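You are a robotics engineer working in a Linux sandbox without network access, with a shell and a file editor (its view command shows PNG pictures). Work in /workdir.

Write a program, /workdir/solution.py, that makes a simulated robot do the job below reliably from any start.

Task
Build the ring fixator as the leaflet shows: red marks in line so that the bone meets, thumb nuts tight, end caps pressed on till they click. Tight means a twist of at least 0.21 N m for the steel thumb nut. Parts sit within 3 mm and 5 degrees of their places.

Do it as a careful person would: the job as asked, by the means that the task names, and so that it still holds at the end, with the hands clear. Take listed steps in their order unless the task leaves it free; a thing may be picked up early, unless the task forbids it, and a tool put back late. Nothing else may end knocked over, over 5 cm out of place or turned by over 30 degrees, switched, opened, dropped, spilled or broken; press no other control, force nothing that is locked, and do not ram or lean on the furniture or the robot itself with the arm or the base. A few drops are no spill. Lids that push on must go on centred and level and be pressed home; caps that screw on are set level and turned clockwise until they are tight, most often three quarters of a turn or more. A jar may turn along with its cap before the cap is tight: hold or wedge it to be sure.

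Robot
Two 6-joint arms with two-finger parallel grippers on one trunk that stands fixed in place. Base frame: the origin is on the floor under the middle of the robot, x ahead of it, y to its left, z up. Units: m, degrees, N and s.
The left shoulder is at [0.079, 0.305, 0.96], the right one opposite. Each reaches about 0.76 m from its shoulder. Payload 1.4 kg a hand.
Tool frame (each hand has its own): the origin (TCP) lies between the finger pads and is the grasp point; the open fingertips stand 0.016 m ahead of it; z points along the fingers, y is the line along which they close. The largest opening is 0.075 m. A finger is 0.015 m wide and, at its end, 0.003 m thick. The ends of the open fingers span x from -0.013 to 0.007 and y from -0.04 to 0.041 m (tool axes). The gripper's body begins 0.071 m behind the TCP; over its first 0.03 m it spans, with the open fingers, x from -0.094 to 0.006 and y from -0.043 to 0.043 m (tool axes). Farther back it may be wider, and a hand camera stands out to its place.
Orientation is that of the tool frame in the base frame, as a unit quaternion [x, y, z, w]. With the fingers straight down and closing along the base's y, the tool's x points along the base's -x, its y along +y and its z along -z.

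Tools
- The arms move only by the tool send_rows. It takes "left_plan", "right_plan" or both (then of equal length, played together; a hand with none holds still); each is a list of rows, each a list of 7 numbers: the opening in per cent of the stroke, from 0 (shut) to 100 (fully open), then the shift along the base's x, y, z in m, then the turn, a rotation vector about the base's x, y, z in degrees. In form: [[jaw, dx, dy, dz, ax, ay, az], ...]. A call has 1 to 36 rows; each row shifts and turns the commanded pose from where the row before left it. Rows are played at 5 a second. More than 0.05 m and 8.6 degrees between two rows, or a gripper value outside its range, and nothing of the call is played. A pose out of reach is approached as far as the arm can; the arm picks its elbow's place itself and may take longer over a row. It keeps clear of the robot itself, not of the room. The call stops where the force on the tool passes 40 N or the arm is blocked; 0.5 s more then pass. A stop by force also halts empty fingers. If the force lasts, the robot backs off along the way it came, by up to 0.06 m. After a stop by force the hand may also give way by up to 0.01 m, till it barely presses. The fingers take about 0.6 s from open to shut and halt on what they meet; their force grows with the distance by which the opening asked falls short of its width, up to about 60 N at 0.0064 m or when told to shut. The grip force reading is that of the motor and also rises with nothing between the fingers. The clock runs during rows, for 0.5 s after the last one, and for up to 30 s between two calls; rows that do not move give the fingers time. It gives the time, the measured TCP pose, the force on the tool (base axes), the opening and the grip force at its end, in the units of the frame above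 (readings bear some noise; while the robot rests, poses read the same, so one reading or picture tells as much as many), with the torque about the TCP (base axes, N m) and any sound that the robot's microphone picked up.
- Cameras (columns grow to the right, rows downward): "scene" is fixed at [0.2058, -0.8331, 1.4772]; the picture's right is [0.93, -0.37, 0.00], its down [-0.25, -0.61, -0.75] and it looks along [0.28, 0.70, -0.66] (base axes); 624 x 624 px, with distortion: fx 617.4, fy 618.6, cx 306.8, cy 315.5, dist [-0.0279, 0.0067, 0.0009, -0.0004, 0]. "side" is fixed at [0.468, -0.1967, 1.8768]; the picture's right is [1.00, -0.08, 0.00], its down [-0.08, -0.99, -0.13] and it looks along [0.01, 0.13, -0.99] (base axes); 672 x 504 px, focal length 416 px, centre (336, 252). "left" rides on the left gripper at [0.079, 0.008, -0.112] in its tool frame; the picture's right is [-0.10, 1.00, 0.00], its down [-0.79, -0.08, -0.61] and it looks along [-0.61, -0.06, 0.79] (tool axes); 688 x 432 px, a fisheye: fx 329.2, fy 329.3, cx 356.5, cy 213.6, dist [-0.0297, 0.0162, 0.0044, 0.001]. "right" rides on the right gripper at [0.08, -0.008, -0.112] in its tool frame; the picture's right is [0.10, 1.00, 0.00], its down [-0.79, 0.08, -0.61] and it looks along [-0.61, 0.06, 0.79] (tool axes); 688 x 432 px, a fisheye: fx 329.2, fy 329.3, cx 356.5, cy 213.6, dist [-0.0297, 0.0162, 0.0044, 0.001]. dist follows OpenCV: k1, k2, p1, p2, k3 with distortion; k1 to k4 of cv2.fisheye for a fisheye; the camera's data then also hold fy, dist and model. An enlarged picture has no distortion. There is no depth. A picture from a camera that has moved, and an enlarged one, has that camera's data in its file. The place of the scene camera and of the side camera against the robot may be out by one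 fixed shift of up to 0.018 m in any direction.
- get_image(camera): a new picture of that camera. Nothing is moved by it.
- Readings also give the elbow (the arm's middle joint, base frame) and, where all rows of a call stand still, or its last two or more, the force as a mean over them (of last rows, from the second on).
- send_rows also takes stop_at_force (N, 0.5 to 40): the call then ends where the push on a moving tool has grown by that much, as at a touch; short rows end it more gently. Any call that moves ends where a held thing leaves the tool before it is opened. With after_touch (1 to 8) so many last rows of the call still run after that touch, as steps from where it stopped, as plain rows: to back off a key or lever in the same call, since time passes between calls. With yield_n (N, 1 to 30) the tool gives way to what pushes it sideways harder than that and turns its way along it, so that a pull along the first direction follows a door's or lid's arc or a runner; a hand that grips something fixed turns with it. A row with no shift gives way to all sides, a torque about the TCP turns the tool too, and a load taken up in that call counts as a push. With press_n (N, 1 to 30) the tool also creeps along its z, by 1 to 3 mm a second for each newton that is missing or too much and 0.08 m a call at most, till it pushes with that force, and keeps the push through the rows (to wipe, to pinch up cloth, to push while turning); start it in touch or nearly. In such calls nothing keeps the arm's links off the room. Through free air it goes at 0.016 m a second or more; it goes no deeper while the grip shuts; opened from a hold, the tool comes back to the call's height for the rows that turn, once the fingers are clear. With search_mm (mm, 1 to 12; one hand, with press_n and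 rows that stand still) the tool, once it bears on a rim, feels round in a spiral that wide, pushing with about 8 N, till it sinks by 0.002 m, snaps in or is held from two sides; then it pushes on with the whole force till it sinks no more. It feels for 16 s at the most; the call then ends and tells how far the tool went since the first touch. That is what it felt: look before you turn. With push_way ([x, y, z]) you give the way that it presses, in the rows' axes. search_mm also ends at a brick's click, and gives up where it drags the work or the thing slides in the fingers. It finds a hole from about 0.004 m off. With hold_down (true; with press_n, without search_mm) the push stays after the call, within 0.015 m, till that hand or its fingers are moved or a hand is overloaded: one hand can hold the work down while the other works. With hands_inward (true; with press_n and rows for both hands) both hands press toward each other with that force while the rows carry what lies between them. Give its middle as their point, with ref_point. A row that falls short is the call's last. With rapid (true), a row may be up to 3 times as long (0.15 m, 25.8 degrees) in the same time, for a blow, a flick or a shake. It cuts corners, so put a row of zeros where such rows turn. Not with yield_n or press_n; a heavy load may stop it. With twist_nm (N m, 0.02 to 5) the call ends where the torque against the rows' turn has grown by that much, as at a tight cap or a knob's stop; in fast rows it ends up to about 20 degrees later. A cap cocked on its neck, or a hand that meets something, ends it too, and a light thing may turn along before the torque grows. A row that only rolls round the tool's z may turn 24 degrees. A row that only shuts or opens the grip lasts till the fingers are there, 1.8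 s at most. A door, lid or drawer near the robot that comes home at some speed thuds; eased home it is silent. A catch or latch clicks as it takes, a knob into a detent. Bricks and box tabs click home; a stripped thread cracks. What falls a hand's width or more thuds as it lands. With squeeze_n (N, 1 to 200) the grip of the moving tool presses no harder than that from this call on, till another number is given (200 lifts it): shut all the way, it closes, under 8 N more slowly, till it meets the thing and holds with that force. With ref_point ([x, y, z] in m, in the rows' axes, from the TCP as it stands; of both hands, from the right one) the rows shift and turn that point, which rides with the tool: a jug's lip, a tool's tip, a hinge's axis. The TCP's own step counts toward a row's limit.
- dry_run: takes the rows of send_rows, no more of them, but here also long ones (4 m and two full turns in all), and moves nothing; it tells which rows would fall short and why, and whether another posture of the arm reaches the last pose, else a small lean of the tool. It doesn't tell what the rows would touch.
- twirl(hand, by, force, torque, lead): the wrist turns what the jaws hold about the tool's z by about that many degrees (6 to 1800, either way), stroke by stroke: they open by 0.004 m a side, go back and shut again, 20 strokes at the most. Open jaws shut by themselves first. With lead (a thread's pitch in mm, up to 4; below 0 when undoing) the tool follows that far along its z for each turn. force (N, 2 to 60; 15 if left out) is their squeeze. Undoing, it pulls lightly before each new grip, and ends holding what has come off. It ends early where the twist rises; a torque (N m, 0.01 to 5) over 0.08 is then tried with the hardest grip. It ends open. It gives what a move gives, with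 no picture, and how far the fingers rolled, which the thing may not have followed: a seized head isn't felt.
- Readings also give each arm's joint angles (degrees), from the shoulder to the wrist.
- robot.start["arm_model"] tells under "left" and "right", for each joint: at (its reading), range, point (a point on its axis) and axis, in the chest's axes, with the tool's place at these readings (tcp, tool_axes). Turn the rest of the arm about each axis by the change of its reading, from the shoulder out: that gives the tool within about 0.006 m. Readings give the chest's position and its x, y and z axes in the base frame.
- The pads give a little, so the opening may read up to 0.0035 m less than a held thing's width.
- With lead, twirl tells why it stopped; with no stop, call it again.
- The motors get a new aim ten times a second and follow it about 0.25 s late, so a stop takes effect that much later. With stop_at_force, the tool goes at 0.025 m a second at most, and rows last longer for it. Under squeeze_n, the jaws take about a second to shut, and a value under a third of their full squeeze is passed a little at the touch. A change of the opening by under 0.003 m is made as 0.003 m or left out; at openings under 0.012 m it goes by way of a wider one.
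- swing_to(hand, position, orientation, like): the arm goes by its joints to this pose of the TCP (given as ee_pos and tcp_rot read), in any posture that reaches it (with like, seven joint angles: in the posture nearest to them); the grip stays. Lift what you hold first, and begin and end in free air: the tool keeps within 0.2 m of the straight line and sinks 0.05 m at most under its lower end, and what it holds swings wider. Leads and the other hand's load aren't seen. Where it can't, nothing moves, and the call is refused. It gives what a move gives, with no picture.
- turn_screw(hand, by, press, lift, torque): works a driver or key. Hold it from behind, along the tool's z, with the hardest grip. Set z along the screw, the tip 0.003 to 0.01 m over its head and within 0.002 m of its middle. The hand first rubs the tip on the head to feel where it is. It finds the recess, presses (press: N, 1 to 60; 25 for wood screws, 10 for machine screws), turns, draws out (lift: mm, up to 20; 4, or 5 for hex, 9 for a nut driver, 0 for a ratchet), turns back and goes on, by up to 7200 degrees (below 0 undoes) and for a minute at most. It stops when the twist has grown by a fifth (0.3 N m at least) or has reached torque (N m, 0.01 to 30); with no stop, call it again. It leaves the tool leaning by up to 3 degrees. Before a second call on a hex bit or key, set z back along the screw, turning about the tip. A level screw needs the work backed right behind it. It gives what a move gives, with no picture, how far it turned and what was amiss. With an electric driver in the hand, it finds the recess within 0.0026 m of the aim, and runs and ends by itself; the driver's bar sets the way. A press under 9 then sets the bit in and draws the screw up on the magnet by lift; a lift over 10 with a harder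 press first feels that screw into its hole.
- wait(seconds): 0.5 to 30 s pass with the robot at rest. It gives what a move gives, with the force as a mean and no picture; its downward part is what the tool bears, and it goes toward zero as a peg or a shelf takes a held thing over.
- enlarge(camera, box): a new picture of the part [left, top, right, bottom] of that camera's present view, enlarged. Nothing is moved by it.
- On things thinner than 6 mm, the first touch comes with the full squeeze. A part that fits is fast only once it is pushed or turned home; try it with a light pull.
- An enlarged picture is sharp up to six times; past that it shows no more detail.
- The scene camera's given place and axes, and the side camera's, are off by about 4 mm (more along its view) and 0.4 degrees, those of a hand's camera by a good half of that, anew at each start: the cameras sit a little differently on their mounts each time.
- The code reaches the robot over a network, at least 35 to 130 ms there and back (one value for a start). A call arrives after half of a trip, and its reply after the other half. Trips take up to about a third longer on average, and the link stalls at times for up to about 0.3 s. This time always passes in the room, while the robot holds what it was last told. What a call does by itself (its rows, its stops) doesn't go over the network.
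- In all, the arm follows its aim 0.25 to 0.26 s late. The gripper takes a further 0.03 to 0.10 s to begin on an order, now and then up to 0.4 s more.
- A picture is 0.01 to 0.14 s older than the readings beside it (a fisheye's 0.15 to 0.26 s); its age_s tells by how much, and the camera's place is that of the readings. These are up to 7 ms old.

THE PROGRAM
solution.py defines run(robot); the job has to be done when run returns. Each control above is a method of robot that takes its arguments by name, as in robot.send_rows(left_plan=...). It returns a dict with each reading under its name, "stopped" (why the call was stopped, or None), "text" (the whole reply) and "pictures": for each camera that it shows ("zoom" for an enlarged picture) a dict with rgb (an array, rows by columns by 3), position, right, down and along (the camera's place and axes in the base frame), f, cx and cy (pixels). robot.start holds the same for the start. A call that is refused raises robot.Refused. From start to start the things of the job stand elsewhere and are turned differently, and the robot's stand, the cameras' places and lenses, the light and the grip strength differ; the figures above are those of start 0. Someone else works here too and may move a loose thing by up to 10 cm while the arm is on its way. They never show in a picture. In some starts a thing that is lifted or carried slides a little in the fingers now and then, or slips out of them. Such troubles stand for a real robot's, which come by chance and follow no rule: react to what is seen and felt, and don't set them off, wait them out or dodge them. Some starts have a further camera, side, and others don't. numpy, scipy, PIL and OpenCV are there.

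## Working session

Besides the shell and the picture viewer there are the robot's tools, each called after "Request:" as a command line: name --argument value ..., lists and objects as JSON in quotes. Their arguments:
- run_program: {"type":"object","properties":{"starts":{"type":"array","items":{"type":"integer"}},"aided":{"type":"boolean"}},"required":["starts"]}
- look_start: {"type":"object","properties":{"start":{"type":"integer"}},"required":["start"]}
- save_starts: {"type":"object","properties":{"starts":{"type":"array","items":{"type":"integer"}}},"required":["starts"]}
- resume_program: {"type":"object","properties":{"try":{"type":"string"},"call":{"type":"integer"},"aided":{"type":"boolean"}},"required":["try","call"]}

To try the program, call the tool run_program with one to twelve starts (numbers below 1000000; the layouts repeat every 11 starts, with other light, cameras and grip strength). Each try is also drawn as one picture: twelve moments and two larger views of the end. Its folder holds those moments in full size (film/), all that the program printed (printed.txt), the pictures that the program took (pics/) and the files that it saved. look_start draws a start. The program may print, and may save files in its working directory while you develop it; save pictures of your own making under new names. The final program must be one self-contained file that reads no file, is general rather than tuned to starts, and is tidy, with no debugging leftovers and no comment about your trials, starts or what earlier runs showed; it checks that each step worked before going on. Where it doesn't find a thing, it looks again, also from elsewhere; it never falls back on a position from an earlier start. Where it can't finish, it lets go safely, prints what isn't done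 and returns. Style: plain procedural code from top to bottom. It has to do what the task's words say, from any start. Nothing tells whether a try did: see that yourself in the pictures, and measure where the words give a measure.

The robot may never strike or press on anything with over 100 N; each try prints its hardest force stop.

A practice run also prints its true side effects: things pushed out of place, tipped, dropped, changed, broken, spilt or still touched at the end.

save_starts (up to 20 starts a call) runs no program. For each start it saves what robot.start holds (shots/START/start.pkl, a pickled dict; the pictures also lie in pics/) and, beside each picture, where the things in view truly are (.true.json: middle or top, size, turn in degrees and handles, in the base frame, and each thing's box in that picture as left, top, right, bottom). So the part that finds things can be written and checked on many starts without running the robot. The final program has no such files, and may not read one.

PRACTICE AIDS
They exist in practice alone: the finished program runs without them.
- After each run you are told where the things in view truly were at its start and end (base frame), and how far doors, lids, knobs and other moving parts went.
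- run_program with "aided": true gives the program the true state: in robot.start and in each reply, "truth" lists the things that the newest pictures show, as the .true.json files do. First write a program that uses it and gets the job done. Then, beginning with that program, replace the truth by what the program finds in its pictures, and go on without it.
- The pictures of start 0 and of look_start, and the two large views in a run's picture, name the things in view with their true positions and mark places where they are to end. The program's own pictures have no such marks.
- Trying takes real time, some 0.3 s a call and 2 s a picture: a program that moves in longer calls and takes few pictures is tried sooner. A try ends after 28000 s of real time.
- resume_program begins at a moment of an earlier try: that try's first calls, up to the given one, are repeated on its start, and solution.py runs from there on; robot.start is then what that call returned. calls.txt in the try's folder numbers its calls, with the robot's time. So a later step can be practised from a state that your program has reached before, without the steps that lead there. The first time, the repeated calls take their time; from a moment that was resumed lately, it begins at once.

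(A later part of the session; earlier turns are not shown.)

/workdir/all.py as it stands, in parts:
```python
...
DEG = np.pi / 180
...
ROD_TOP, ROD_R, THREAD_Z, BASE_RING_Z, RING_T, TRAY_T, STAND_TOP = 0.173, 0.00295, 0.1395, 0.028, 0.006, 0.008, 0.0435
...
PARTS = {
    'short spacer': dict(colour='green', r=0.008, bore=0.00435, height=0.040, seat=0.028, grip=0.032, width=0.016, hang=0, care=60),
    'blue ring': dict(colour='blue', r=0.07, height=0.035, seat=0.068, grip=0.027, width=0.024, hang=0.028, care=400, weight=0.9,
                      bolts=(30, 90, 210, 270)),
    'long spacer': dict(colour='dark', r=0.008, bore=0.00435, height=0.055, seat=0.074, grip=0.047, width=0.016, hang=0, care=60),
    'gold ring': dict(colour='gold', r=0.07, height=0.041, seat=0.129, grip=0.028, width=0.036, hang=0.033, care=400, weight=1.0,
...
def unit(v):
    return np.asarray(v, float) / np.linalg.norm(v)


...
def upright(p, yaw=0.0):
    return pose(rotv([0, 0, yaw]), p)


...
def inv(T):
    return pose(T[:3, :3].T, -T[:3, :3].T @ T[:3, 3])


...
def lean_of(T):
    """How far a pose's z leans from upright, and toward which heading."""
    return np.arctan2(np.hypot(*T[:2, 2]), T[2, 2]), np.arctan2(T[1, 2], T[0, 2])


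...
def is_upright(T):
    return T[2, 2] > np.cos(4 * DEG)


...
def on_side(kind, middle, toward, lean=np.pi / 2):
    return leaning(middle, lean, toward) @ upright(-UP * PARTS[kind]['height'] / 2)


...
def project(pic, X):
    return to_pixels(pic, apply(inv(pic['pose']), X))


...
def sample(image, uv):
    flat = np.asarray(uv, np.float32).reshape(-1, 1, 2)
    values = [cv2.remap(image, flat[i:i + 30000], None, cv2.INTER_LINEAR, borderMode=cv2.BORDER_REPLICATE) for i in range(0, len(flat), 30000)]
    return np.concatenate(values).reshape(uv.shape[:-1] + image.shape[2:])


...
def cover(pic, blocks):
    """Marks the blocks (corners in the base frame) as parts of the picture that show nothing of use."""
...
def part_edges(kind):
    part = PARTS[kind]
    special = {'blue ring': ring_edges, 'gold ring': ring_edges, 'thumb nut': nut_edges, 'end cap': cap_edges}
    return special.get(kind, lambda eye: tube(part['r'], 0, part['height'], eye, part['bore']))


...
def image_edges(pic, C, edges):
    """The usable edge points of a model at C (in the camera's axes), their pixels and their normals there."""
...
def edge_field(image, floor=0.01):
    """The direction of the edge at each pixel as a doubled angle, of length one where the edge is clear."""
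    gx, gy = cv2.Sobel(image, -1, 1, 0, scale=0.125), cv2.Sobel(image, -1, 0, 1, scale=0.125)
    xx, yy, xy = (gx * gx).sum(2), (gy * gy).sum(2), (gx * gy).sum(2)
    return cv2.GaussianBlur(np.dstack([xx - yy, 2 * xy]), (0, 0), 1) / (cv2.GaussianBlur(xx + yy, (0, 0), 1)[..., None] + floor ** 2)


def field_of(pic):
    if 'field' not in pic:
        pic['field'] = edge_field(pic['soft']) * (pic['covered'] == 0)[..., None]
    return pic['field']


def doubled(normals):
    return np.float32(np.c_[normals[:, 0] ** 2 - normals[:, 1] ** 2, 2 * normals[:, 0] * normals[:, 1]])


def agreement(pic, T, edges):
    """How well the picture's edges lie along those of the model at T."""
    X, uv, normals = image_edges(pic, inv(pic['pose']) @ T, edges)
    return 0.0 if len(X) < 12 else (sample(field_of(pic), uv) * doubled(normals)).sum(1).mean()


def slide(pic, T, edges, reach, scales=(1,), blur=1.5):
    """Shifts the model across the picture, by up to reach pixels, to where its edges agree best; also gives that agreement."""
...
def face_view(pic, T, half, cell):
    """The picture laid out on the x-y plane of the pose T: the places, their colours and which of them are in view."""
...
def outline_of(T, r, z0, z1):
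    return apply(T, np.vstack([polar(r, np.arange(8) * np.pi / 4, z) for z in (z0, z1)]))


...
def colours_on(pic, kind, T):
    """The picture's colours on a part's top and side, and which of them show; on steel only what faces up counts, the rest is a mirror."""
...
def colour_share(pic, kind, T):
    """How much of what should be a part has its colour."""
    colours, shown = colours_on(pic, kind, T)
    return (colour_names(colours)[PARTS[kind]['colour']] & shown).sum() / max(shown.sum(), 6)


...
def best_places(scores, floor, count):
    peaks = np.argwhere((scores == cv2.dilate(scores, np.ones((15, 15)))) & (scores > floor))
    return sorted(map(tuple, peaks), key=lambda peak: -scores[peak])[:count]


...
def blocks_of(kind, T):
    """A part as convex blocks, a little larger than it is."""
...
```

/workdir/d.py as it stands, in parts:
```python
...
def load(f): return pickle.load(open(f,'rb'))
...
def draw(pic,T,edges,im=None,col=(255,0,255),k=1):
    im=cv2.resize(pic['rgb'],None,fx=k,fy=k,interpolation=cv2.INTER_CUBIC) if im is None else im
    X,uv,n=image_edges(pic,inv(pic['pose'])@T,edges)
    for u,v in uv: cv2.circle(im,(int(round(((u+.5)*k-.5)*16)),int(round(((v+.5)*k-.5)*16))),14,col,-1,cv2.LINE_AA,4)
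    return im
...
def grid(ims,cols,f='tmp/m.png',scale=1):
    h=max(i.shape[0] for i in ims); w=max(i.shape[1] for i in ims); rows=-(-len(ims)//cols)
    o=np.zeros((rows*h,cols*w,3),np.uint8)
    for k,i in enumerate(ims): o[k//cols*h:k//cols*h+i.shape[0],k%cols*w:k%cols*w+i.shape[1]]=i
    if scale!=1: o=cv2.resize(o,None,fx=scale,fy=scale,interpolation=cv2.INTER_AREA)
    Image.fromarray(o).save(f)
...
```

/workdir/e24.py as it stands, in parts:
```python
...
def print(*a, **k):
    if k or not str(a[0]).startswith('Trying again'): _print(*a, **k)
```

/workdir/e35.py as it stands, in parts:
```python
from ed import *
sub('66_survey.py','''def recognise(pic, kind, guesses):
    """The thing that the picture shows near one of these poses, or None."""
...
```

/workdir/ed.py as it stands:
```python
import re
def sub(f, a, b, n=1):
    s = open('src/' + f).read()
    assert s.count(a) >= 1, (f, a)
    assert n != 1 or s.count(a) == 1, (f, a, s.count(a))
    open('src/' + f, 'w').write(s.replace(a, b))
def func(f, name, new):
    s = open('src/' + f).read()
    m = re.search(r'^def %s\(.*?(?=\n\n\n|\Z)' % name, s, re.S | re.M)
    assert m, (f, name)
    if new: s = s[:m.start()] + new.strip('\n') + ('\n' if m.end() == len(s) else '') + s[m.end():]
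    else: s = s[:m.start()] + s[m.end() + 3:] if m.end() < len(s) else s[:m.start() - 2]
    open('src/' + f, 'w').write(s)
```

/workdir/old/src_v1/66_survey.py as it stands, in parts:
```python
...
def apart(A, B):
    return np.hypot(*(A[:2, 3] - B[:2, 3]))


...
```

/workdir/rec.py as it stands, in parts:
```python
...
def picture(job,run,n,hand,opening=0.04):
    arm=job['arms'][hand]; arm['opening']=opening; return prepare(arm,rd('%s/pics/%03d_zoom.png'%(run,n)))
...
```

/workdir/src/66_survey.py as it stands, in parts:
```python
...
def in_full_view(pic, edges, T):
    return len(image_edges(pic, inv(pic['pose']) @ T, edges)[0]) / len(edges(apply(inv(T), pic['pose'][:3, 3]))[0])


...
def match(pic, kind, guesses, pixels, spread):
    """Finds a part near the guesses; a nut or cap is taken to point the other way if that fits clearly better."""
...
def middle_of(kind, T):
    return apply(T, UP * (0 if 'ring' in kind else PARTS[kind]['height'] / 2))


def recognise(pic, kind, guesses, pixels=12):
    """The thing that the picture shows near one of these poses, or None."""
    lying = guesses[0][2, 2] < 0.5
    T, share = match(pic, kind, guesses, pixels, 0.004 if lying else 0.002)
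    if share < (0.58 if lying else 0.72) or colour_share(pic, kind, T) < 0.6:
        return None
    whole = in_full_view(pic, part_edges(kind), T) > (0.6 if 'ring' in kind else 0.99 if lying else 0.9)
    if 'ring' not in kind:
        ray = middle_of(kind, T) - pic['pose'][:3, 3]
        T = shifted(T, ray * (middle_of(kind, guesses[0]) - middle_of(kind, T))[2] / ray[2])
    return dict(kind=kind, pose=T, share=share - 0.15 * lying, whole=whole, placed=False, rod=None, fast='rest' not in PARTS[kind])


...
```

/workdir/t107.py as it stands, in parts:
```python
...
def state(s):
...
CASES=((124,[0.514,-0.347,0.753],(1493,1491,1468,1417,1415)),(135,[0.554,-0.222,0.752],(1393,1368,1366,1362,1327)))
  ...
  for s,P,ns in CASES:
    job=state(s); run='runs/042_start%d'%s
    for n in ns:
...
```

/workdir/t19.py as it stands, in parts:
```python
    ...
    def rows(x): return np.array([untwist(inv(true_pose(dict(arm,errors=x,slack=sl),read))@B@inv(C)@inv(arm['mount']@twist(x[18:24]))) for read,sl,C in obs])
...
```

```bash
cd /workdir && cat src/40_move*; cat build.py
```

```text
# ---------------------------------------------------------------- moving

def play(job, arm, poses, **options):
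    """Sends the hand through these poses (as they are to read), one to a row; rows count in steps of 0.1 mm and 0.01 degrees."""
    rows, aims, job['busy'] = [], [arm['aim']], arm
    for T in poses:
        shift, turn = T[:3, 3] - aims[-1][:3, 3], logr(T[:3, :3] @ aims[-1][:3, :3].T) / DEG
        n = 1 + int(max(np.linalg.norm(shift) / 0.048, np.linalg.norm(turn) / 8.4))
        shift, turn = (shift / n).round(4), (turn / n).round(2)
        for _ in range(n):
            rows.append(np.r_[np.clip(100 * arm['jaw'] / STROKE, 0, 100), shift, turn].tolist())
            aims.append(pose(rotv(turn * DEG) @ aims[-1][:3, :3], aims[-1][:3, 3] + shift))
    lag = arm['read'][:3, 3] - arm['aim'][:3, 3]
    for T in poses[:-1]:
        if np.linalg.norm(T[:3, 3] - poses[-1][:3, 3]) > 0.008:
            follow_slack(arm, shifted(T, lag))
    for i in range(0, len(rows), 36):
        reply = take_readings(job, job['robot'].send_rows(**{arm['hand'] + '_plan': rows[i:i + 36]}, **options))
        stopped = reply['stopped'] or any('out of reach' in key for key in reply) and 'out of reach'
        arm.update(aim=aims[:i + 37][-1], heard=arm['heard'] + str(reply.get('heard', '')))
        if stopped:
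            arm.update(aim=arm['read'], rests=0)
        if arm['load'] is not None and arm['opening'] < PARTS[arm['load']['kind']]['width'] / 3:
            arm.update(held=None, load=None)
            raise Mishap('the part has slipped out of the fingers')
        if stopped:
            raise Mishap('the %s arm was stopped (%s)' % (arm['hand'], stopped))


def between(A, B, k):
    return pose(rotv(k * logr(B[:3, :3] @ A[:3, :3].T)) @ A[:3, :3], A[:3, 3] + k * (B[:3, 3] - A[:3, 3]))


def paced(path, step):
    """The path cut into rows of at most that length, gentler at both ends."""
    gaps = [max(np.linalg.norm(B[:3, 3] - A[:3, 3]) / step, np.linalg.norm(logr(B[:3, :3] @ A[:3, :3].T)) / (7.5 * DEG), 1e-6)
            for A, B in zip(path, path[1:])]
    along = np.r_[0, np.cumsum(gaps)]
    sizes = np.ones(1) if along[-1] < 0.5 else np.r_[0.5, np.ones(int(np.ceil(max(along[-1] - 1, 0)))), 0.5]
    marks = np.interp(np.cumsum(sizes) / sizes.sum() * along[-1], along, np.arange(len(path)))
    return [between(path[i], path[i + 1], m - i) for m in marks for i in [min(int(m), len(path) - 2)]]


def working_point(arm):
    return GRIP_POINT if arm['held'] is None else arm['held'][:3, 3]


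def jacobian(arm, q):
    """How the working point shifts, and how the tool turns, with each joint."""
    T, points, axes = chain(arm, q)
    return np.cross(axes, apply(T, working_point(arm)) - points).T, axes.T


def command(arm, T, force=np.zeros(3)):
    """What to ask for, so that the tool comes to the true pose T, or, held up there, pushes its load with that force."""
    q = ik(arm, read_for(arm, T))
    weight = 0 if arm['load'] is None else PARTS[arm['load']['kind']].get('weight', 0.1)
    return fk(arm, q + arm['trim'] + (force + weight * UP) @ jacobian(arm, q)[0] / STIFFNESS)


def glide(job, arm, T, step=0.02, rest=1):
    """Moves the tool straight to the true pose T."""
    goal = command(arm, T)
    play(job, arm, paced([arm['aim'], goal], step) + [goal] * rest)


def approach(job, arm, T):
    """Comes down to the true pose T, always from the same side, so that the joints' play and friction come out alike each time."""
    aside = np.cross(UP, unit((T[:3, 3] - arm['root']) * [1, 1, 0])) * arm['side']
    goal = command(dict(arm, slack=arm['side']), T)
    steps = [shifted(goal, s * aside + z * UP) for s, z in ((0.0035, 0.008), (0.002, 0.006), (0.0007, 0.004), (0, 0.002), (0, 0))]
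    play(job, arm, paced([arm['aim'], steps[0]], 0.012) + steps)


def settle(job, arm, T, across, along, tries=4):
    """Approaches T, and trims the command until the tool rests there, within these bounds sideways and in height."""
    for _ in range(tries):
        approach(job, arm, T)
        off = apply(T, working_point(arm)) - apply(tool(arm), working_point(arm))
        if np.hypot(*off[:2]) < across and abs(off[2]) < along:
            return True
        shifts, turning = jacobian(arm, ik(arm, arm['read']))
        J = np.vstack([shifts, 0.08 * turning])
        wanted = J @ arm['trim'] + 0.8 * np.r_[off, 0.08 * logr(T[:3, :3] @ tool(arm)[:3, :3].T)]
        arm['trim'] = lsq_linear(np.vstack([J, 0.02 * np.eye(6)]), np.r_[wanted, np.zeros(6)], (-TRIM_LIMIT, TRIM_LIMIT), 'bvls').x
    return False


def straddle(job, arm, T):
    """Lines the open fingers up over a part, and lowers them round it to the true pose T."""
    settle(job, arm, shifted(T, UP * 0.025), 0.002, 0.004, 3)
    settle(job, arm, T, 0.001, 0.001)
    if np.linalg.norm(apply(T, GRIP_POINT) - apply(tool(arm), GRIP_POINT)) > 0.005:
        raise Mishap('the fingers do not get round the part')


def set_jaw(job, arm, width, rows=3, **options):
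    arm['jaw'] = width
    play(job, arm, [arm['aim']] * rows, **options)


def reachable(arm, T):
    """The commanded pose T, drawn in as far as the arm needs."""
    inward = unit((arm['root'] - T[:3, 3]) * [1, 1, 0])
    for _ in range(80):
        q = ik(arm, T)
        if q[2] > JOINT_RANGE[0, 2] + 3 * DEG and q[3] < JOINT_RANGE[1, 3]:
            break
        T = shifted(T, 0.002 * inward)
    return fk(arm, np.clip(q, *JOINT_RANGE))


def headroom(job, arm, T):
    """How far the tool has to rise from T for the hand and its load to pass over the rods."""
    load = [] if arm['load'] is None else blocks_of(arm['load']['kind'], arm['held'])
    return max(0, job['table'] + ROD_TOP + 0.022 - apply(T, np.vstack(gripper_blocks(OPEN) + CAMERA_BLOCKS + load))[:, 2].min())


def go_over(job, arm, T, rest):
    """Takes the tool up, across and down to the true pose T."""
    goal = reachable(arm, command(arm, T))
    up, down = ([reachable(arm, shifted(P, UP * z)) for z in np.linspace(0, headroom(job, arm, true_pose(arm, P)), 7)]
                for P in (arm['aim'], goal))
    qa, qb = ik(arm, up[-1]), ik(arm, down[-1])
    across = []
    for k in np.linspace(0, 1, 25):
        P = fk(arm, qa + k * (qb - qa))
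        across.append(reachable(arm, shifted(P, UP * max(0, (1 - k) * up[-1][2, 3] + k * down[-1][2, 3] - P[2, 3]))))
    play(job, arm, paced([arm['aim']] + up[1:] + across + down[::-1], 0.035) + [goal] * rest)
    if rest and arm['load'] is None:
        # A stop leaves the commanded pose in doubt; it is where the free hand comes to rest on average.
        arm['rests'] += 1
        arm['aim'] = between(arm['aim'], arm['read'], 1 / arm['rests'])


def park(job, arm):
    heading = arm['side'] * 70 * DEG
    T = grip_pose(arm['root'] + polar(0.3, heading, 0.03), heading, 15 * DEG)
    if np.linalg.norm(tool(arm)[:3, 3] - T[:3, 3]) > 0.05:
        go_over(job, arm, T, 0)


def travel(job, arm, T, rest=2):
    """Goes over to T once the other arm is out of the way."""
    park(job, job['arms']['left' if arm['hand'] == 'right' else 'right'])
    go_over(job, arm, T, rest)
import glob,sys
def source(extra=(), skip=()):
    fs=[f for f in sorted(glob.glob('/workdir/src/[0-9]*.py')) if not any(s in f for s in skip)]
    return ''.join(open(f).read() for f in fs)+''.join('\n\n'+open('/workdir/'+e).read() for e in extra)
if __name__=='__main__':
    open('/workdir/solution.py','w').write(source(sys.argv[1:]))
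```

```bash
cd /workdir && python3 - <<'E'
from ed import *
sub('66_survey.py','''    if share < (0.58 if lying else 0.72) or''','''    share -= 0 if lying else max(0, 0.5 - agreement(pic, T, part_edges(kind)))
    if share < (0.58 if lying else 0.72) or''')
E
cat > t112.py <<'E'
from t107 import *
import re
cases=[]
for r in sorted(glob.glob('runs/041_*')):
    L=open(r+'/trace.txt').read().split('\n')
    tops_={}
    for l in L:
        m=re.match(r'\[(\d+) .*TOPPLE (collar|thumb nut)',l)
        if m: tops_[m[2]]=int(m[1])
    fs=sorted(glob.glob(r+'/p_*.pkl'))
    for kind,n0 in tops_.items():
        spots=[]; T=None
        for f in fs:
            n=int(os.path.basename(f)[2:6])
            if n<=n0: continue
            if f.endswith('spot.pkl'): spots.append(f)
            elif f.endswith('locate.pkl') and spots:
                pic,job,ex=lp(f)
                if ex['kind']==kind and not is_upright(ex['T']) and ex['share']>0.5: T=ex['T']; break
        if T is None: print(r,kind,'none'); continue
        P=middle_of(kind,T); k=0
        for f in spots:
            pic,job,ex=lp(f)
            if np.abs(ex['centre'][:2]-P[:2]).max()<0.15 and in_full_view(pic,part_edges(kind),T)>0.95 and k<3 and not any(apart(t['pose'],T)<0.025 for t in job['things'] if t['kind']==kind):
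                cases.append((f,kind,T)); k+=1
        print(r,kind,P.round(3),(np.array(lean_of(T))/DEG).round(),k)
pickle.dump(cases,open('tmp/fallen.pkl','wb')); print(len(cases))
E
python3 t112.py
```

```text
runs/041_start105 collar none
runs/041_start105 thumb nut none
runs/041_start106 collar [ 0.36  -0.439  0.753] [  89. -104.] 1
runs/041_start106 thumb nut [ 0.274 -0.36   0.759] [ 90. -91.] 1
runs/041_start107 collar [ 0.358 -0.278  0.748] [90. 87.] 2
runs/041_start108 collar [ 0.401 -0.399  0.75 ] [ 89. -97.] 2
runs/041_start108 thumb nut [ 0.351 -0.12   0.755] [ 90. -81.] 3
runs/041_start109 collar [ 0.357 -0.205  0.75 ] [ 86. -48.] 2
runs/041_start109 thumb nut [ 0.364 -0.078  0.758] [ 87. -40.] 1
runs/041_start110 collar [ 0.364 -0.24   0.752] [ 93. 106.] 2
runs/041_start110 thumb nut [ 0.354 -0.397  0.76 ] [  89. -102.] 2
runs/041_start111 collar [ 0.478 -0.287  0.74 ] [ 90. -98.] 1
runs/041_start111 thumb nut [ 0.478 -0.161  0.752] [ 90. -71.] 3
20
```

```bash
cd /workdir && cat > t113.py <<'E'
from t107 import *
def all_cases():
    for f,kind,T in load('tmp/fallen.pkl'):
        pic,job,ex=lp(f); yield f[9:-9],job,pic,kind,ex['centre'],middle_of(kind,T)
    for s,P,ns in CASES:
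        job=state(s)
        for n in ns: yield '%d/%d'%(s,n),job,picture(job,'runs/042_start%d'%s,n,'right',0.042),'thumb nut',np.r_[P[:2],0.76],np.array(P)
def busy(job,pic,kind,centre):
    part, cell = PARTS[kind], 0.001
    cover(pic, [outline_of(job['base'], 0.075, 0, ROD_TOP)])
    rest = dict(pic, covered=pic['covered'].copy())
    cover(rest, [block for thing in job['things'] for block in blocks_of(thing['kind'], thing['pose'])])
    X, view, seen = face_view(rest, upright(np.r_[centre[:2], job['table'] + 0.7 * TRAY_T + 0.7*part['r']]), 0.16, cell)
    field = edge_field(view, 0.02) * cv2.erode(np.uint8(seen), np.ones((5, 5)))[..., None]
    means = cv2.GaussianBlur(np.dstack([field, np.linalg.norm(field, axis=2)]), (0, 0), 0.7 * part['r'] / cell)
    S=means[..., 2] - np.linalg.norm(means[..., :2], axis=2)
    return [(X[p],S[p]) for p in best_places(S, 0.2, 12)]
if __name__=='__main__':
  out=[]
  for name,job,pic,kind,c,P in list(all_cases())[int(sys.argv[1])::2]:
    edges=part_edges(kind); t0=time.time(); rows=[]
    att=[(l,a) for l,n in (((0,1),(25,8),(90,24),(155,8),(180,1)) if kind=='thumb nut' else ((0,1),(25,8),(90,12))) for a in np.arange(n)*(15 if l==90 else 45)]
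    for X,s in busy(job,pic,kind,c):
        tr=sorted((slide(pic,on_side(kind,X,a*DEG,l*DEG),edges,20) for l,a in att),key=lambda r:-r[1])
        fits=[]
        for T,sc in tr[:3]:
            T,sh=match(pic,kind,[T],6,0.004); fits.append((sh+2*agreement(pic,T,edges),sh,agreement(pic,T,edges),colour_share(pic,kind,T),in_full_view(pic,edges,T),np.ptp(colours_on(pic, kind, T)[0].mean(1)),lean_of(T)[0]/DEG,T))
        b=max(fits,key=lambda f:f[0]); ray=middle_of(kind,b[-1])-pic['pose'][:3,3]
        d=np.linalg.norm(np.cross(unit(ray),P-pic['pose'][:3,3]))
        rows.append((d,s,tr[0][1],b,[f[0] for f in fits])); 
    out.append((name,kind,rows))
    print(name,kind,'%.0fs'%(time.time()-t0))
    for i,(d,s,sc,b,ms) in enumerate(rows):
        if d<0.01 or b[0]>1.45: print('   ','TRUE ' if d<0.01 else 'false',i,'peak %.2f slide %.2f (rank %d)'%(s,sc,sum(r[2]>sc for r in rows)),'merit %.2f sh %.2f ag %.2f col %.2f whole %.2f glint %.2f lean %.0f'%b[:7],np.round(ms,2),middle_of(kind,b[-1]).round(2),flush=True)
  pickle.dump(out,open('tmp/att%s.pkl'%sys.argv[1],'wb'))
E
export OMP_NUM_THREADS=1; time (python3 t113.py 0 > tmp/a0.txt & python3 t113.py 1 > tmp/a1.txt; wait); cat tmp/a0.txt tmp/a1.txt
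```

```text
start106/p_0371 collar 1s
    false 0 peak 0.73 slide 0.45 (rank 1) merit 1.54 sh 0.55 ag 0.49 col 1.00 whole 1.00 glint 0.03 lean 91 [1.48 1.54 1.14] [ 0.41 -0.3   0.75]
    TRUE  1 peak 0.57 slide 0.47 (rank 0) merit 1.81 sh 0.79 ag 0.51 col 1.00 whole 1.00 glint 0.43 lean 94 [1.81 1.33 1.44] [ 0.36 -0.44  0.75]
    false 2 peak 0.49 slide 0.44 (rank 2) merit 1.49 sh 0.54 ag 0.48 col 1.00 whole 1.00 glint 0.03 lean 90 [1.49 1.45 1.02] [ 0.41 -0.3   0.74]
    false 3 peak 0.44 slide 0.25 (rank 4) merit 1.61 sh 0.65 ag 0.48 col 1.00 whole 1.00 glint 0.00 lean 70 [0.74 0.76 1.61] [ 0.49 -0.32  0.75]
    false 4 peak 0.20 slide 0.34 (rank 3) merit 1.58 sh 0.62 ag 0.48 col 1.00 whole 1.00 glint 0.00 lean 91 [1.58 0.92 0.87] [ 0.41 -0.29  0.75]
start107/p_0377 collar 1s
    false 0 peak 0.70 slide 0.55 (rank 1) merit 1.60 sh 0.59 ag 0.51 col 0.00 whole 1.00 glint 0.26 lean 22 [1.59 1.6  1.36] [ 0.43 -0.34  0.76]
    false 1 peak 0.69 slide 0.58 (rank 0) merit 2.15 sh 0.63 ag 0.76 col 1.00 whole 0.92 glint 0.02 lean 90 [2.15 1.94 1.34] [ 0.55 -0.16  0.77]
    TRUE  2 peak 0.58 slide 0.50 (rank 2) merit 1.60 sh 0.73 ag 0.44 col 1.00 whole 1.00 glint 0.45 lean 86 [1.6  1.35 1.45] [ 0.36 -0.28  0.74]
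    false 4 peak 0.52 slide 0.48 (rank 3) merit 1.54 sh 0.66 ag 0.44 col 1.00 whole 1.00 glint 0.01 lean 88 [1.54 1.16 0.93] [ 0.4  -0.35  0.76]
    false 6 peak 0.46 slide 0.30 (rank 8) merit 1.67 sh 0.65 ag 0.51 col 1.00 whole 1.00 glint 0.00 lean 116 [1.66 0.76 1.67] [ 0.44 -0.23  0.75]
    false 9 peak 0.36 slide 0.45 (rank 4) merit 1.68 sh 0.70 ag 0.49 col 1.00 whole 1.00 glint 0.02 lean 88 [1.62 1.68 0.81] [ 0.54 -0.41  0.74]
start108/p_0348 collar 1s
    TRUE  2 peak 0.51 slide 0.47 (rank 0) merit 1.80 sh 0.66 ag 0.57 col 0.96 whole 1.00 glint 0.45 lean 94 [1.8  1.39 1.2 ] [ 0.4  -0.4   0.75]
    TRUE  3 peak 0.50 slide 0.47 (rank 2) merit 1.79 sh 0.66 ag 0.56 col 0.96 whole 1.00 glint 0.46 lean 94 [1.79 1.32 0.89] [ 0.4  -0.4   0.76]
    false 5 peak 0.43 slide 0.25 (rank 8) merit 1.52 sh 0.62 ag 0.45 col 1.00 whole 1.00 glint 0.06 lean 55 [0.84 0.65 1.52] [ 0.49 -0.5   0.74]
    false 8 peak 0.38 slide 0.47 (rank 1) merit 1.99 sh 0.85 ag 0.57 col 1.00 whole 0.81 glint 0.01 lean 91 [1.95 1.04 1.99] [ 0.49 -0.29  0.75]
start108/p_0451 thumb nut 4s
    false 1 peak 0.43 slide 0.31 (rank 2) merit 1.47 sh 0.67 ag 0.40 col 1.00 whole 0.80 glint 0.05 lean 95 [1.47 1.44 1.01] [ 0.46 -0.09  0.75]
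    TRUE  2 peak 0.39 slide 0.28 (rank 3) merit 1.27 sh 0.64 ag 0.32 col 0.58 whole 1.00 glint 0.26 lean 20 [1.27 1.17 0.96] [ 0.34 -0.13  0.77]
start108/p_0455 thumb nut 2s
    false 0 peak 0.52 slide 0.32 (rank 1) merit 1.69 sh 0.73 ag 0.48 col 1.00 whole 1.00 glint 0.07 lean 69 [1.37 0.96 1.69] [ 0.45 -0.08  0.75]
    TRUE  2 peak 0.46 slide 0.31 (rank 2) merit 1.28 sh 0.61 ag 0.34 col 0.42 whole 1.00 glint 0.47 lean 180 [1.23 1.11 1.28] [ 0.35 -0.13  0.76]
start109/p_0340 collar 1s
    false 0 peak 0.75 slide 0.55 (rank 0) merit 1.52 sh 0.77 ag 0.38 col 1.00 whole 1.00 glint 0.05 lean 90 [1.52 1.5  1.12] [ 0.48 -0.04  0.77]
    false 1 peak 0.74 slide 0.41 (rank 5) merit 1.77 sh 0.68 ag 0.54 col 1.00 whole 1.00 glint 0.04 lean 108 [1.42 1.77 1.39] [ 0.29 -0.21  0.74]
    TRUE  3 peak 0.59 slide 0.50 (rank 2) merit 2.08 sh 0.86 ag 0.61 col 1.00 whole 1.00 glint 0.29 lean 91 [2.08 1.98 2.08] [ 0.36 -0.2   0.75]
    false 4 peak 0.55 slide 0.49 (rank 4) merit 1.78 sh 0.74 ag 0.52 col 1.00 whole 1.00 glint 0.05 lean 90 [1.78 1.2  1.76] [ 0.51 -0.03  0.75]
    false 6 peak 0.47 slide 0.54 (rank 1) merit 1.76 sh 0.73 ag 0.52 col 1.00 whole 1.00 glint 0.05 lean 90 [1.76 1.2  1.75] [ 0.51 -0.04  0.75]
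    false 7 peak 0.44 slide 0.28 (rank 7) merit 2.01 sh 0.78 ag 0.61 col 1.00 whole 1.00 glint 0.04 lean 46 [2.01 0.81 0.93] [ 0.45 -0.27  0.74]
    false 8 peak 0.25 slide 0.49 (rank 3) merit 1.86 sh 0.77 ag 0.55 col 0.00 whole 1.00 glint 0.01 lean 91 [1.78 1.21 1.86] [ 0.24 -0.21  0.75]
    false 9 peak 0.22 slide 0.25 (rank 9) merit 1.60 sh 0.72 ag 0.44 col 1.00 whole 1.00 glint 0.03 lean 43 [1.6  1.01 0.94] [ 0.47 -0.02  0.75]
start110/p_0376 collar 1s
    false 0 peak 0.62 slide 0.49 (rank 3) merit 1.62 sh 0.70 ag 0.46 col 1.00 whole 1.00 glint 0.05 lean 90 [1.62 1.42 1.42] [ 0.44 -0.33  0.75]
    false 1 peak 0.59 slide 0.43 (rank 4) merit 1.84 sh 0.88 ag 0.48 col 1.00 whole 1.00 glint 0.03 lean 78 [1.74 1.84 1.75] [ 0.46 -0.18  0.75]
    false 2 peak 0.57 slide 0.55 (rank 0) merit 1.99 sh 0.80 ag 0.60 col 1.00 whole 1.00 glint 0.01 lean 92 [1.99 1.3  1.22] [ 0.45 -0.35  0.74]
    TRUE  3 peak 0.53 slide 0.49 (rank 2) merit 1.59 sh 0.66 ag 0.46 col 0.96 whole 1.00 glint 0.50 lean 97 [1.59 1.5  1.55] [ 0.36 -0.24  0.76]
    false 4 peak 0.41 slide 0.50 (rank 1) merit 1.82 sh 0.59 ag 0.62 col 1.00 whole 1.00 glint 0.34 lean 84 [1.82 1.44 1.1 ] [ 0.2  -0.22  0.75]
    false 5 peak 0.41 slide 0.22 (rank 5) merit 1.75 sh 0.78 ag 0.48 col 0.00 whole 0.68 glint 0.01 lean 108 [1.28 1.75 1.01] [ 0.29 -0.38  0.75]
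start110/p_0482 thumb nut 5s
    false 0 peak 0.64 slide 0.34 (rank 3) merit 1.63 sh 0.42 ag 0.60 col 1.00 whole 1.00 glint 0.03 lean 101 [0.92 1.47 1.63] [ 0.28 -0.49  0.74]
    false 1 peak 0.45 slide 0.27 (rank 5) merit 1.48 sh 0.54 ag 0.47 col 0.00 whole 1.00 glint 0.01 lean 100 [1.48 0.59 1.31] [ 0.28 -0.45  0.75]
start111/p_0310 collar 0s
    false 0 peak 0.62 slide 0.47 (rank 1) merit 1.64 sh 0.64 ag 0.50 col 0.92 whole 1.00 glint 0.51 lean 26 [1.36 1.64 1.55] [ 0.47 -0.28  0.75]
    false 1 peak 0.43 slide 0.47 (rank 0) merit 1.64 sh 0.68 ag 0.48 col 1.00 whole 1.00 glint 0.00 lean 82 [1.64 1.56 1.58] [ 0.44 -0.26  0.75]
start111/p_0458 thumb nut 5s
    false 0 peak 0.58 slide 0.51 (rank 0) merit 1.48 sh 0.50 ag 0.49 col 1.00 whole 1.00 glint 0.03 lean 82 [1.2  1.48 1.47] [ 0.53 -0.06  0.75]
    TRUE  1 peak 0.50 slide 0.26 (rank 4) merit 1.03 sh 0.56 ag 0.24 col 1.00 whole 1.00 glint 0.40 lean 138 [0.96 0.91 1.03] [ 0.47 -0.16  0.76]
    false 3 peak 0.30 slide 0.32 (rank 2) merit 1.47 sh 0.61 ag 0.43 col 1.00 whole 1.00 glint 0.01 lean 85 [1.38 1.42 1.47] [ 0.43 -0.12  0.74]
124/1493 thumb nut 3s
    TRUE  0 peak 0.65 slide 0.47 (rank 0) merit 1.89 sh 0.74 ag 0.58 col 1.00 whole 1.00 glint 0.01 lean 151 [1.89 1.54 1.53] [ 0.51 -0.35  0.75]
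    false 3 peak 0.25 slide 0.20 (rank 3) merit 1.82 sh 0.81 ag 0.50 col 0.00 whole 0.36 glint 0.01 lean 104 [1.82 1.35 0.59] [ 0.6  -0.43  0.75]
124/1468 thumb nut 4s
    TRUE  0 peak 0.63 slide 0.42 (rank 1) merit 1.58 sh 0.52 ag 0.53 col 0.92 whole 1.00 glint 0.51 lean 21 [1.58 1.26 1.25] [ 0.51 -0.35  0.76]
124/1415 thumb nut 6s
    TRUE  0 peak 0.67 slide 0.45 (rank 2) merit 1.80 sh 0.73 ag 0.53 col 1.00 whole 1.00 glint 0.04 lean 150 [1.8  1.78 1.23] [ 0.51 -0.34  0.76]
    false 2 peak 0.37 slide 0.40 (rank 4) merit 1.64 sh 0.51 ag 0.57 col 1.00 whole 1.00 glint 0.02 lean 33 [1.54 1.64 1.12] [ 0.6  -0.27  0.75]
    false 3 peak 0.35 slide 0.46 (rank 1) merit 2.64 sh 0.98 ag 0.83 col 0.00 whole 0.27 glint 0.01 lean 96 [2.64 1.03 1.48] [ 0.63 -0.18  0.76]
    false 4 peak 0.35 slide 0.48 (rank 0) merit 2.76 sh 1.00 ag 0.88 col 0.00 whole 0.27 glint 0.02 lean 98 [2.66 2.76 1.05] [ 0.64 -0.18  0.76]
    false 5 peak 0.29 slide 0.35 (rank 5) merit 2.14 sh 0.87 ag 0.63 col 0.00 whole 0.27 glint 0.02 lean 90 [1.2  2.14 0.74] [ 0.52 -0.27  0.77]
135/1368 thumb nut 7s
    false 0 peak 0.61 slide 0.45 (rank 1) merit 1.51 sh 0.60 ag 0.46 col 1.00 whole 1.00 glint 0.05 lean 85 [1.29 1.51 1.29] [ 0.53 -0.28  0.76]
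    false 3 peak 0.34 slide 0.41 (rank 3) merit 1.73 sh 0.63 ag 0.55 col 1.00 whole 1.00 glint 0.03 lean 35 [1.51 1.73 1.39] [ 0.6  -0.27  0.75]
    false 4 peak 0.27 slide 0.44 (rank 2) merit 1.63 sh 0.58 ag 0.53 col 1.00 whole 1.00 glint 0.01 lean 85 [1.63 1.56 1.46] [ 0.55 -0.29  0.78]
    false 5 peak 0.22 slide 0.50 (rank 0) merit 1.50 sh 0.63 ag 0.44 col 1.00 whole 1.00 glint 0.02 lean 82 [1.5  1.35 1.46] [ 0.63 -0.29  0.74]
    false 6 peak 0.21 slide 0.35 (rank 4) merit 1.90 sh 0.78 ag 0.56 col 0.92 whole 1.00 glint 0.03 lean 83 [1.75 1.89 1.9 ] [ 0.56 -0.16  0.76]
135/1362 thumb nut 3s
    TRUE  1 peak 0.38 slide 0.51 (rank 2) merit 2.01 sh 0.81 ag 0.60 col 1.00 whole 0.72 glint 0.21 lean 0 [1.72 2.01 1.65] [ 0.55 -0.22  0.75]
    false 3 peak 0.26 slide 0.53 (rank 1) merit 1.61 sh 0.63 ag 0.49 col 1.00 whole 1.00 glint 0.01 lean 87 [1.61 1.37 1.03] [ 0.55 -0.28  0.77]
start106/p_0479 thumb nut 4s
    TRUE  1 peak 0.39 slide 0.35 (rank 2) merit 1.22 sh 0.52 ag 0.35 col 0.67 whole 1.00 glint 0.54 lean 157 [1.22 1.18 1.05] [ 0.27 -0.36  0.76]
    TRUE  2 peak 0.38 slide 0.29 (rank 4) merit 1.41 sh 0.67 ag 0.37 col 1.00 whole 1.00 glint 0.36 lean 73 [1.41 1.07 1.11] [ 0.28 -0.36  0.74]
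    false 4 peak 0.22 slide 0.47 (rank 0) merit 1.47 sh 0.51 ag 0.48 col 0.00 whole 1.00 glint 0.23 lean 88 [1.11 1.47 1.24] [ 0.22 -0.45  0.77]
start107/p_0379 collar 1s
    false 0 peak 0.72 slide 0.37 (rank 3) merit 1.96 sh 0.85 ag 0.56 col 1.00 whole 1.00 glint 0.35 lean 90 [1.43 1.96 1.33] [ 0.29 -0.29  0.75]
    TRUE  3 peak 0.53 slide 0.44 (rank 1) merit 2.06 sh 0.88 ag 0.59 col 1.00 whole 1.00 glint 0.43 lean 91 [2.06 1.34 1.25] [ 0.36 -0.28  0.75]
    false 5 peak 0.44 slide 0.34 (rank 4) merit 1.67 sh 0.50 ag 0.58 col 0.00 whole 0.65 glint 0.19 lean 88 [1.25 1.67 0.96] [ 0.27 -0.25  0.74]
    false 6 peak 0.22 slide 0.45 (rank 0) merit 1.75 sh 0.51 ag 0.62 col 0.00 whole 1.00 glint 0.09 lean 86 [1.54 1.53 1.75] [ 0.55 -0.39  0.74]
start108/p_0350 collar 1s
    false 0 peak 0.63 slide 0.47 (rank 0) merit 1.67 sh 0.68 ag 0.50 col 1.00 whole 1.00 glint 0.02 lean 90 [1.53 1.18 1.67] [ 0.49 -0.29  0.77]
    false 2 peak 0.54 slide 0.40 (rank 3) merit 1.51 sh 0.66 ag 0.42 col 1.00 whole 1.00 glint 0.05 lean 90 [1.51 1.42 1.04] [ 0.5  -0.3   0.75]
    TRUE  3 peak 0.53 slide 0.43 (rank 1) merit 1.96 sh 0.84 ag 0.56 col 1.00 whole 1.00 glint 0.37 lean 91 [1.96 1.94 1.38] [ 0.4  -0.4   0.75]
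    TRUE  4 peak 0.48 slide 0.43 (rank 2) merit 1.97 sh 0.85 ag 0.56 col 1.00 whole 1.00 glint 0.37 lean 91 [1.97 1.94 1.41] [ 0.4  -0.4   0.75]
    false 5 peak 0.39 slide 0.39 (rank 4) merit 1.76 sh 0.74 ag 0.51 col 0.67 whole 1.00 glint 0.14 lean 82 [1.76 1.53 1.09] [ 0.29 -0.3   0.75]
    false 6 peak 0.21 slide 0.20 (rank 6) merit 1.56 sh 0.72 ag 0.42 col 1.00 whole 1.00 glint 0.03 lean 51 [1.56 0.92 0.69] [ 0.47 -0.29  0.75]
start108/p_0453 thumb nut 4s
    TRUE  0 peak 0.44 slide 0.26 (rank 3) merit 1.07 sh 0.49 ag 0.29 col 0.92 whole 1.00 glint 0.52 lean 93 [0.84 1.07 0.84] [ 0.34 -0.12  0.76]
    false 1 peak 0.44 slide 0.33 (rank 1) merit 1.84 sh 0.47 ag 0.68 col 1.00 whole 1.00 glint 0.08 lean 43 [1.2  1.84 1.23] [ 0.45 -0.08  0.74]
    false 3 peak 0.30 slide 0.44 (rank 0) merit 2.24 sh 0.85 ag 0.70 col 0.00 whole 0.24 glint 0.08 lean 92 [1.83 1.72 2.24] [ 0.51 -0.18  0.75]
start109/p_0338 collar 1s
    false 0 peak 0.71 slide 0.50 (rank 0) merit 1.92 sh 0.76 ag 0.58 col 1.00 whole 0.93 glint 0.01 lean 100 [1.92 1.76 1.71] [ 0.29 -0.29  0.74]
    TRUE  2 peak 0.61 slide 0.46 (rank 1) merit 1.60 sh 0.64 ag 0.48 col 1.00 whole 1.00 glint 0.42 lean 93 [1.6  1.45 1.26] [ 0.35 -0.21  0.75]
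    false 3 peak 0.48 slide 0.31 (rank 4) merit 1.61 sh 0.64 ag 0.49 col 1.00 whole 1.00 glint 0.01 lean 104 [1.61 0.87 0.85] [ 0.46 -0.28  0.76]
    false 4 peak 0.46 slide 0.36 (rank 2) merit 1.47 sh 0.48 ag 0.49 col 1.00 whole 0.60 glint 0.02 lean 18 [1.43 1.47 1.18] [ 0.43 -0.15  0.75]
start109/p_0446 thumb nut 6s
    TRUE  1 peak 0.49 slide 0.28 (rank 5) merit 1.21 sh 0.53 ag 0.34 col 1.00 whole 1.00 glint 0.37 lean 156 [1.21 1.06 0.96] [ 0.37 -0.08  0.74]
    false 3 peak 0.38 slide 0.34 (rank 2) merit 1.85 sh 0.58 ag 0.64 col 1.00 whole 0.82 glint 0.08 lean 35 [1.3  1.85 1.29] [0.53 0.08 0.76]
start110/p_0378 collar 1s
    TRUE  1 peak 0.54 slide 0.44 (rank 3) merit 1.91 sh 0.79 ag 0.56 col 1.00 whole 1.00 glint 0.36 lean 91 [1.91 1.23 1.19] [ 0.36 -0.24  0.75]
    TRUE  2 peak 0.52 slide 0.46 (rank 1) merit 1.91 sh 0.79 ag 0.56 col 1.00 whole 1.00 glint 0.36 lean 90 [1.91 1.24 1.34] [ 0.36 -0.24  0.75]
    false 3 peak 0.49 slide 0.49 (rank 0) merit 1.74 sh 0.88 ag 0.43 col 1.00 whole 1.00 glint 0.01 lean 89 [0.81 1.37 1.74] [ 0.47 -0.22  0.76]
    false 4 peak 0.46 slide 0.39 (rank 4) merit 1.94 sh 0.81 ag 0.56 col 0.00 whole 1.00 glint 0.25 lean 82 [1.47 1.94 1.14] [ 0.2  -0.28  0.75]
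    false 5 peak 0.46 slide 0.45 (rank 2) merit 1.61 sh 0.72 ag 0.45 col 1.00 whole 1.00 glint 0.02 lean 40 [1.56 0.81 1.61] [ 0.43 -0.33  0.74]
    false 7 peak 0.39 slide 0.35 (rank 7) merit 2.46 sh 1.00 ag 0.73 col 0.00 whole 0.28 glint 0.03 lean 83 [1.78 2.46 0.64] [ 0.47 -0.15  0.76]
    false 8 peak 0.25 slide 0.37 (rank 5) merit 2.14 sh 0.72 ag 0.71 col 1.00 whole 1.00 glint 0.03 lean 41 [2.14 1.33 1.01] [ 0.45 -0.14  0.75]
start110/p_0484 thumb nut 8s
    false 0 peak 0.68 slide 0.27 (rank 5) merit 1.45 sh 0.52 ag 0.47 col 0.58 whole 1.00 glint 0.18 lean 63 [1.43 1.45 0.81] [ 0.28 -0.38  0.76]
    false 6 peak 0.35 slide 0.27 (rank 4) merit 1.51 sh 0.50 ag 0.50 col 1.00 whole 1.00 glint 0.04 lean 41 [0.77 1.51 0.78] [ 0.45 -0.54  0.75]
start111/p_0456 thumb nut 4s
    false 0 peak 0.53 slide 0.51 (rank 0) merit 2.56 sh 0.88 ag 0.84 col 1.00 whole 1.00 glint 0.00 lean 14 [2.31 2.26 2.56] [ 0.36 -0.19  0.75]
start111/p_0460 thumb nut 5s
    false 0 peak 0.61 slide 0.40 (rank 0) merit 1.46 sh 0.61 ag 0.43 col 1.00 whole 1.00 glint 0.06 lean 89 [1.46 1.46 1.43] [ 0.53 -0.07  0.76]
    TRUE  1 peak 0.44 slide 0.28 (rank 3) merit 1.18 sh 0.56 ag 0.31 col 1.00 whole 1.00 glint 0.32 lean 141 [1.13 1.18 1.07] [ 0.47 -0.16  0.75]
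    false 4 peak 0.27 slide 0.40 (rank 1) merit 1.54 sh 0.59 ag 0.48 col 1.00 whole 1.00 glint 0.06 lean 91 [1.54 1.46 1.53] [ 0.54 -0.04  0.74]
124/1491 thumb nut 6s
    TRUE  0 peak 0.67 slide 0.44 (rank 0) merit 1.78 sh 0.75 ag 0.52 col 1.00 whole 1.00 glint 0.04 lean 150 [1.78 1.3  1.72] [ 0.51 -0.34  0.76]
    false 2 peak 0.36 slide 0.39 (rank 4) merit 1.49 sh 0.71 ag 0.39 col 1.00 whole 0.95 glint 0.01 lean 101 [1.49 1.11 1.44] [ 0.59 -0.29  0.74]
    false 3 peak 0.32 slide 0.41 (rank 2) merit 2.61 sh 1.00 ag 0.81 col 0.00 whole 0.21 glint 0.02 lean 98 [2.61 1.44 1.06] [ 0.63 -0.18  0.76]
    false 4 peak 0.31 slide 0.44 (rank 1) merit 2.71 sh 0.97 ag 0.87 col 0.00 whole 0.18 glint 0.07 lean 82 [2.71 2.56 2.67] [ 0.64 -0.18  0.75]
    false 5 peak 0.30 slide 0.35 (rank 5) merit 2.23 sh 0.89 ag 0.67 col 0.00 whole 0.27 glint 0.02 lean 90 [1.26 2.23 1.99] [ 0.51 -0.27  0.77]
124/1417 thumb nut 4s
    TRUE  0 peak 0.65 slide 0.46 (rank 0) merit 1.89 sh 0.74 ag 0.58 col 1.00 whole 1.00 glint 0.01 lean 151 [1.89 1.64 1.3 ] [ 0.51 -0.35  0.75]
    false 3 peak 0.25 slide 0.21 (rank 3) merit 2.05 sh 0.79 ag 0.63 col 0.00 whole 0.34 glint 0.01 lean 107 [2.05 1.39 0.7 ] [ 0.6  -0.43  0.75]
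135/1393 thumb nut 9s
    TRUE  0 peak 0.67 slide 0.56 (rank 0) merit 2.09 sh 0.69 ag 0.70 col 1.00 whole 1.00 glint 0.32 lean 0 [2.06 2.09 2.02] [ 0.55 -0.22  0.75]
135/1366 thumb nut 6s
    TRUE  0 peak 0.67 slide 0.56 (rank 0) merit 2.09 sh 0.69 ag 0.70 col 1.00 whole 1.00 glint 0.23 lean 0 [2.09 2.09 1.54] [ 0.55 -0.22  0.75]
135/1327 thumb nut 8s
    TRUE  0 peak 0.75 slide 0.57 (rank 0) merit 2.09 sh 0.82 ag 0.64 col 1.00 whole 1.00 glint 0.01 lean 180 [2.09 2.08 1.35] [ 0.55 -0.22  0.76]
    TRUE  1 peak 0.60 slide 0.49 (rank 2) merit 1.43 sh 0.50 ag 0.47 col 1.00 whole 1.00 glint 0.38 lean 21 [1.43 1.31 1.25] [ 0.53 -0.21  0.77]
    false 2 peak 0.49 slide 0.41 (rank 5) merit 1.57 sh 0.68 ag 0.45 col 1.00 whole 1.00 glint 0.03 lean 86 [1.55 1.57 1.28] [ 0.53 -0.24  0.76]
    false 3 peak 0.49 slide 0.43 (rank 4) merit 1.56 sh 0.53 ag 0.51 col 1.00 whole 1.00 glint 0.03 lean 54 [1.13 0.83 1.56] [ 0.45 -0.07  0.74]
    false 7 peak 0.35 slide 0.48 (rank 3) merit 1.49 sh 0.66 ag 0.42 col 0.29 whole 1.00 glint 0.01 lean 87 [0.9  1.43 1.49] [ 0.62 -0.26  0.76]
real	1m9.139s
user	1m55.857s
sys	0m0.572s
```

```bash
cd /workdir && cat > t114.py <<'E'
from t113 import *
R={}
for i in (0,1):
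    for name,kind,rows in load('tmp/att%d.pkl'%i): R[name,kind]=rows
def cov(pic,T,edges):
    X, uv, normals = image_edges(pic, inv(pic['pose']) @ T, edges)
    if len(X)<12: return 0
    d=doubled(normals); return (sample(field_of(pic), uv) * (d-d.mean(0))).sum(1).mean()
ims=[]
for name,job,pic,kind,c,P in all_cases():
    cover(pic, [outline_of(job['base'], 0.075, 0, ROD_TOP)])
    out=[]
    for d,s,sc,b,ms in R[name,kind]:
        T=b[-1]; v=cov(pic,T,part_edges(kind))
        if b[4]>0.9 and (d<0.01 or v>0.3):
            out.append('%s cov %.2f sh %.2f ag %.2f col %.2f lean %.0f'%('TRUE' if d<0.01 else 'false',v,b[1],b[2],b[3],b[6]))
            if d>=0.01:
                Q=middle_of(kind,T); u,v=project(pic,Q[None])[0].astype(int); h=int(pic['f']*0.03/np.linalg.norm(pic['pose'][:3,3]-Q)); k=3
                im=draw(pic,T,part_edges(kind),k=k); im=cv2.copyMakeBorder(im,h*k,h*k,h*k,h*k,0)[v*k:(v+2*h)*k,u*k:(u+2*h)*k]; im=cv2.resize(im,(260,260),interpolation=cv2.INTER_AREA)
                cv2.putText(im,name[-10:]+out[-1][5:14],(2,14),0,0.5,(255,255,0)); ims.append(im)
    print(name,kind,out)
grid(ims,6)
E
python3 t114.py
```

```text
start106/p_0371 collar ['TRUE cov 0.36 sh 0.79 ag 0.51 col 1.00 lean 94']
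start106/p_0479 thumb nut ['false cov 0.36 sh 0.41 ag 0.36 col 0.83 lean 150', 'TRUE cov 0.34 sh 0.52 ag 0.35 col 0.67 lean 157', 'TRUE cov 0.23 sh 0.67 ag 0.37 col 1.00 lean 73']
start107/p_0377 collar ['false cov 0.48 sh 0.59 ag 0.51 col 0.00 lean 22', 'TRUE cov 0.35 sh 0.73 ag 0.44 col 1.00 lean 86', 'false cov 0.37 sh 0.43 ag 0.37 col 0.25 lean 22', 'false cov 0.42 sh 0.38 ag 0.42 col 0.58 lean 28']
start107/p_0379 collar ['TRUE cov 0.53 sh 0.88 ag 0.59 col 1.00 lean 91', 'false cov 0.61 sh 0.51 ag 0.62 col 0.00 lean 86']
start108/p_0348 collar ['false cov 0.37 sh 0.55 ag 0.37 col 0.08 lean 20', 'TRUE cov 0.39 sh 0.66 ag 0.57 col 0.96 lean 94', 'TRUE cov 0.38 sh 0.66 ag 0.56 col 0.96 lean 94']
start108/p_0350 collar ['false cov 0.31 sh 0.25 ag 0.31 col 1.00 lean 31', 'TRUE cov 0.54 sh 0.84 ag 0.56 col 1.00 lean 91', 'TRUE cov 0.54 sh 0.85 ag 0.56 col 1.00 lean 91']
start108/p_0451 thumb nut ['TRUE cov 0.31 sh 0.64 ag 0.32 col 0.58 lean 20']
start108/p_0453 thumb nut ['TRUE cov 0.28 sh 0.49 ag 0.29 col 0.92 lean 93']
start108/p_0455 thumb nut ['TRUE cov 0.32 sh 0.61 ag 0.34 col 0.42 lean 180']
start109/p_0338 collar ['TRUE cov 0.30 sh 0.64 ag 0.48 col 1.00 lean 93']
start109/p_0340 collar ['TRUE cov 0.60 sh 0.86 ag 0.61 col 1.00 lean 91']
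start109/p_0446 thumb nut ['TRUE cov 0.33 sh 0.53 ag 0.34 col 1.00 lean 156']
start110/p_0376 collar ['TRUE cov 0.35 sh 0.66 ag 0.46 col 0.96 lean 97']
start110/p_0378 collar ['TRUE cov 0.53 sh 0.79 ag 0.56 col 1.00 lean 91', 'TRUE cov 0.53 sh 0.79 ag 0.56 col 1.00 lean 90', 'false cov 0.33 sh 0.81 ag 0.56 col 0.00 lean 82']
start110/p_0482 thumb nut ['false cov 0.41 sh 0.40 ag 0.41 col 0.42 lean 0']
start110/p_0484 thumb nut ['false cov 0.33 sh 0.42 ag 0.34 col 0.92 lean 29', 'false cov 0.31 sh 0.49 ag 0.31 col 0.92 lean 34']
start111/p_0310 collar ['false cov 0.49 sh 0.64 ag 0.50 col 0.92 lean 26']
start111/p_0456 thumb nut ['false cov 0.81 sh 0.88 ag 0.84 col 1.00 lean 14', 'false cov 0.37 sh 0.35 ag 0.37 col 0.00 lean 144']
start111/p_0458 thumb nut ['TRUE cov 0.25 sh 0.56 ag 0.24 col 1.00 lean 138']
start111/p_0460 thumb nut ['TRUE cov 0.31 sh 0.56 ag 0.31 col 1.00 lean 141', 'false cov 0.31 sh 0.59 ag 0.48 col 1.00 lean 91']
124/1493 thumb nut ['TRUE cov 0.58 sh 0.74 ag 0.58 col 1.00 lean 151']
124/1491 thumb nut ['TRUE cov 0.51 sh 0.75 ag 0.52 col 1.00 lean 150']
124/1468 thumb nut ['TRUE cov 0.50 sh 0.52 ag 0.53 col 0.92 lean 21']
124/1417 thumb nut ['TRUE cov 0.58 sh 0.74 ag 0.58 col 1.00 lean 151']
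124/1415 thumb nut ['TRUE cov 0.53 sh 0.73 ag 0.53 col 1.00 lean 150', 'false cov 0.31 sh 0.30 ag 0.32 col 1.00 lean 37']
135/1393 thumb nut ['TRUE cov 0.70 sh 0.69 ag 0.70 col 1.00 lean 0', 'false cov 0.32 sh 0.41 ag 0.33 col 1.00 lean 155']
135/1368 thumb nut ['false cov 0.33 sh 0.43 ag 0.32 col 1.00 lean 142', 'false cov 0.31 sh 0.78 ag 0.56 col 0.92 lean 83']
135/1366 thumb nut ['TRUE cov 0.70 sh 0.69 ag 0.70 col 1.00 lean 0']
135/1362 thumb nut ['false cov 0.31 sh 0.61 ag 0.39 col 1.00 lean 91']
135/1327 thumb nut ['TRUE cov 0.62 sh 0.82 ag 0.64 col 1.00 lean 180', 'TRUE cov 0.47 sh 0.50 ag 0.47 col 1.00 lean 21']
```

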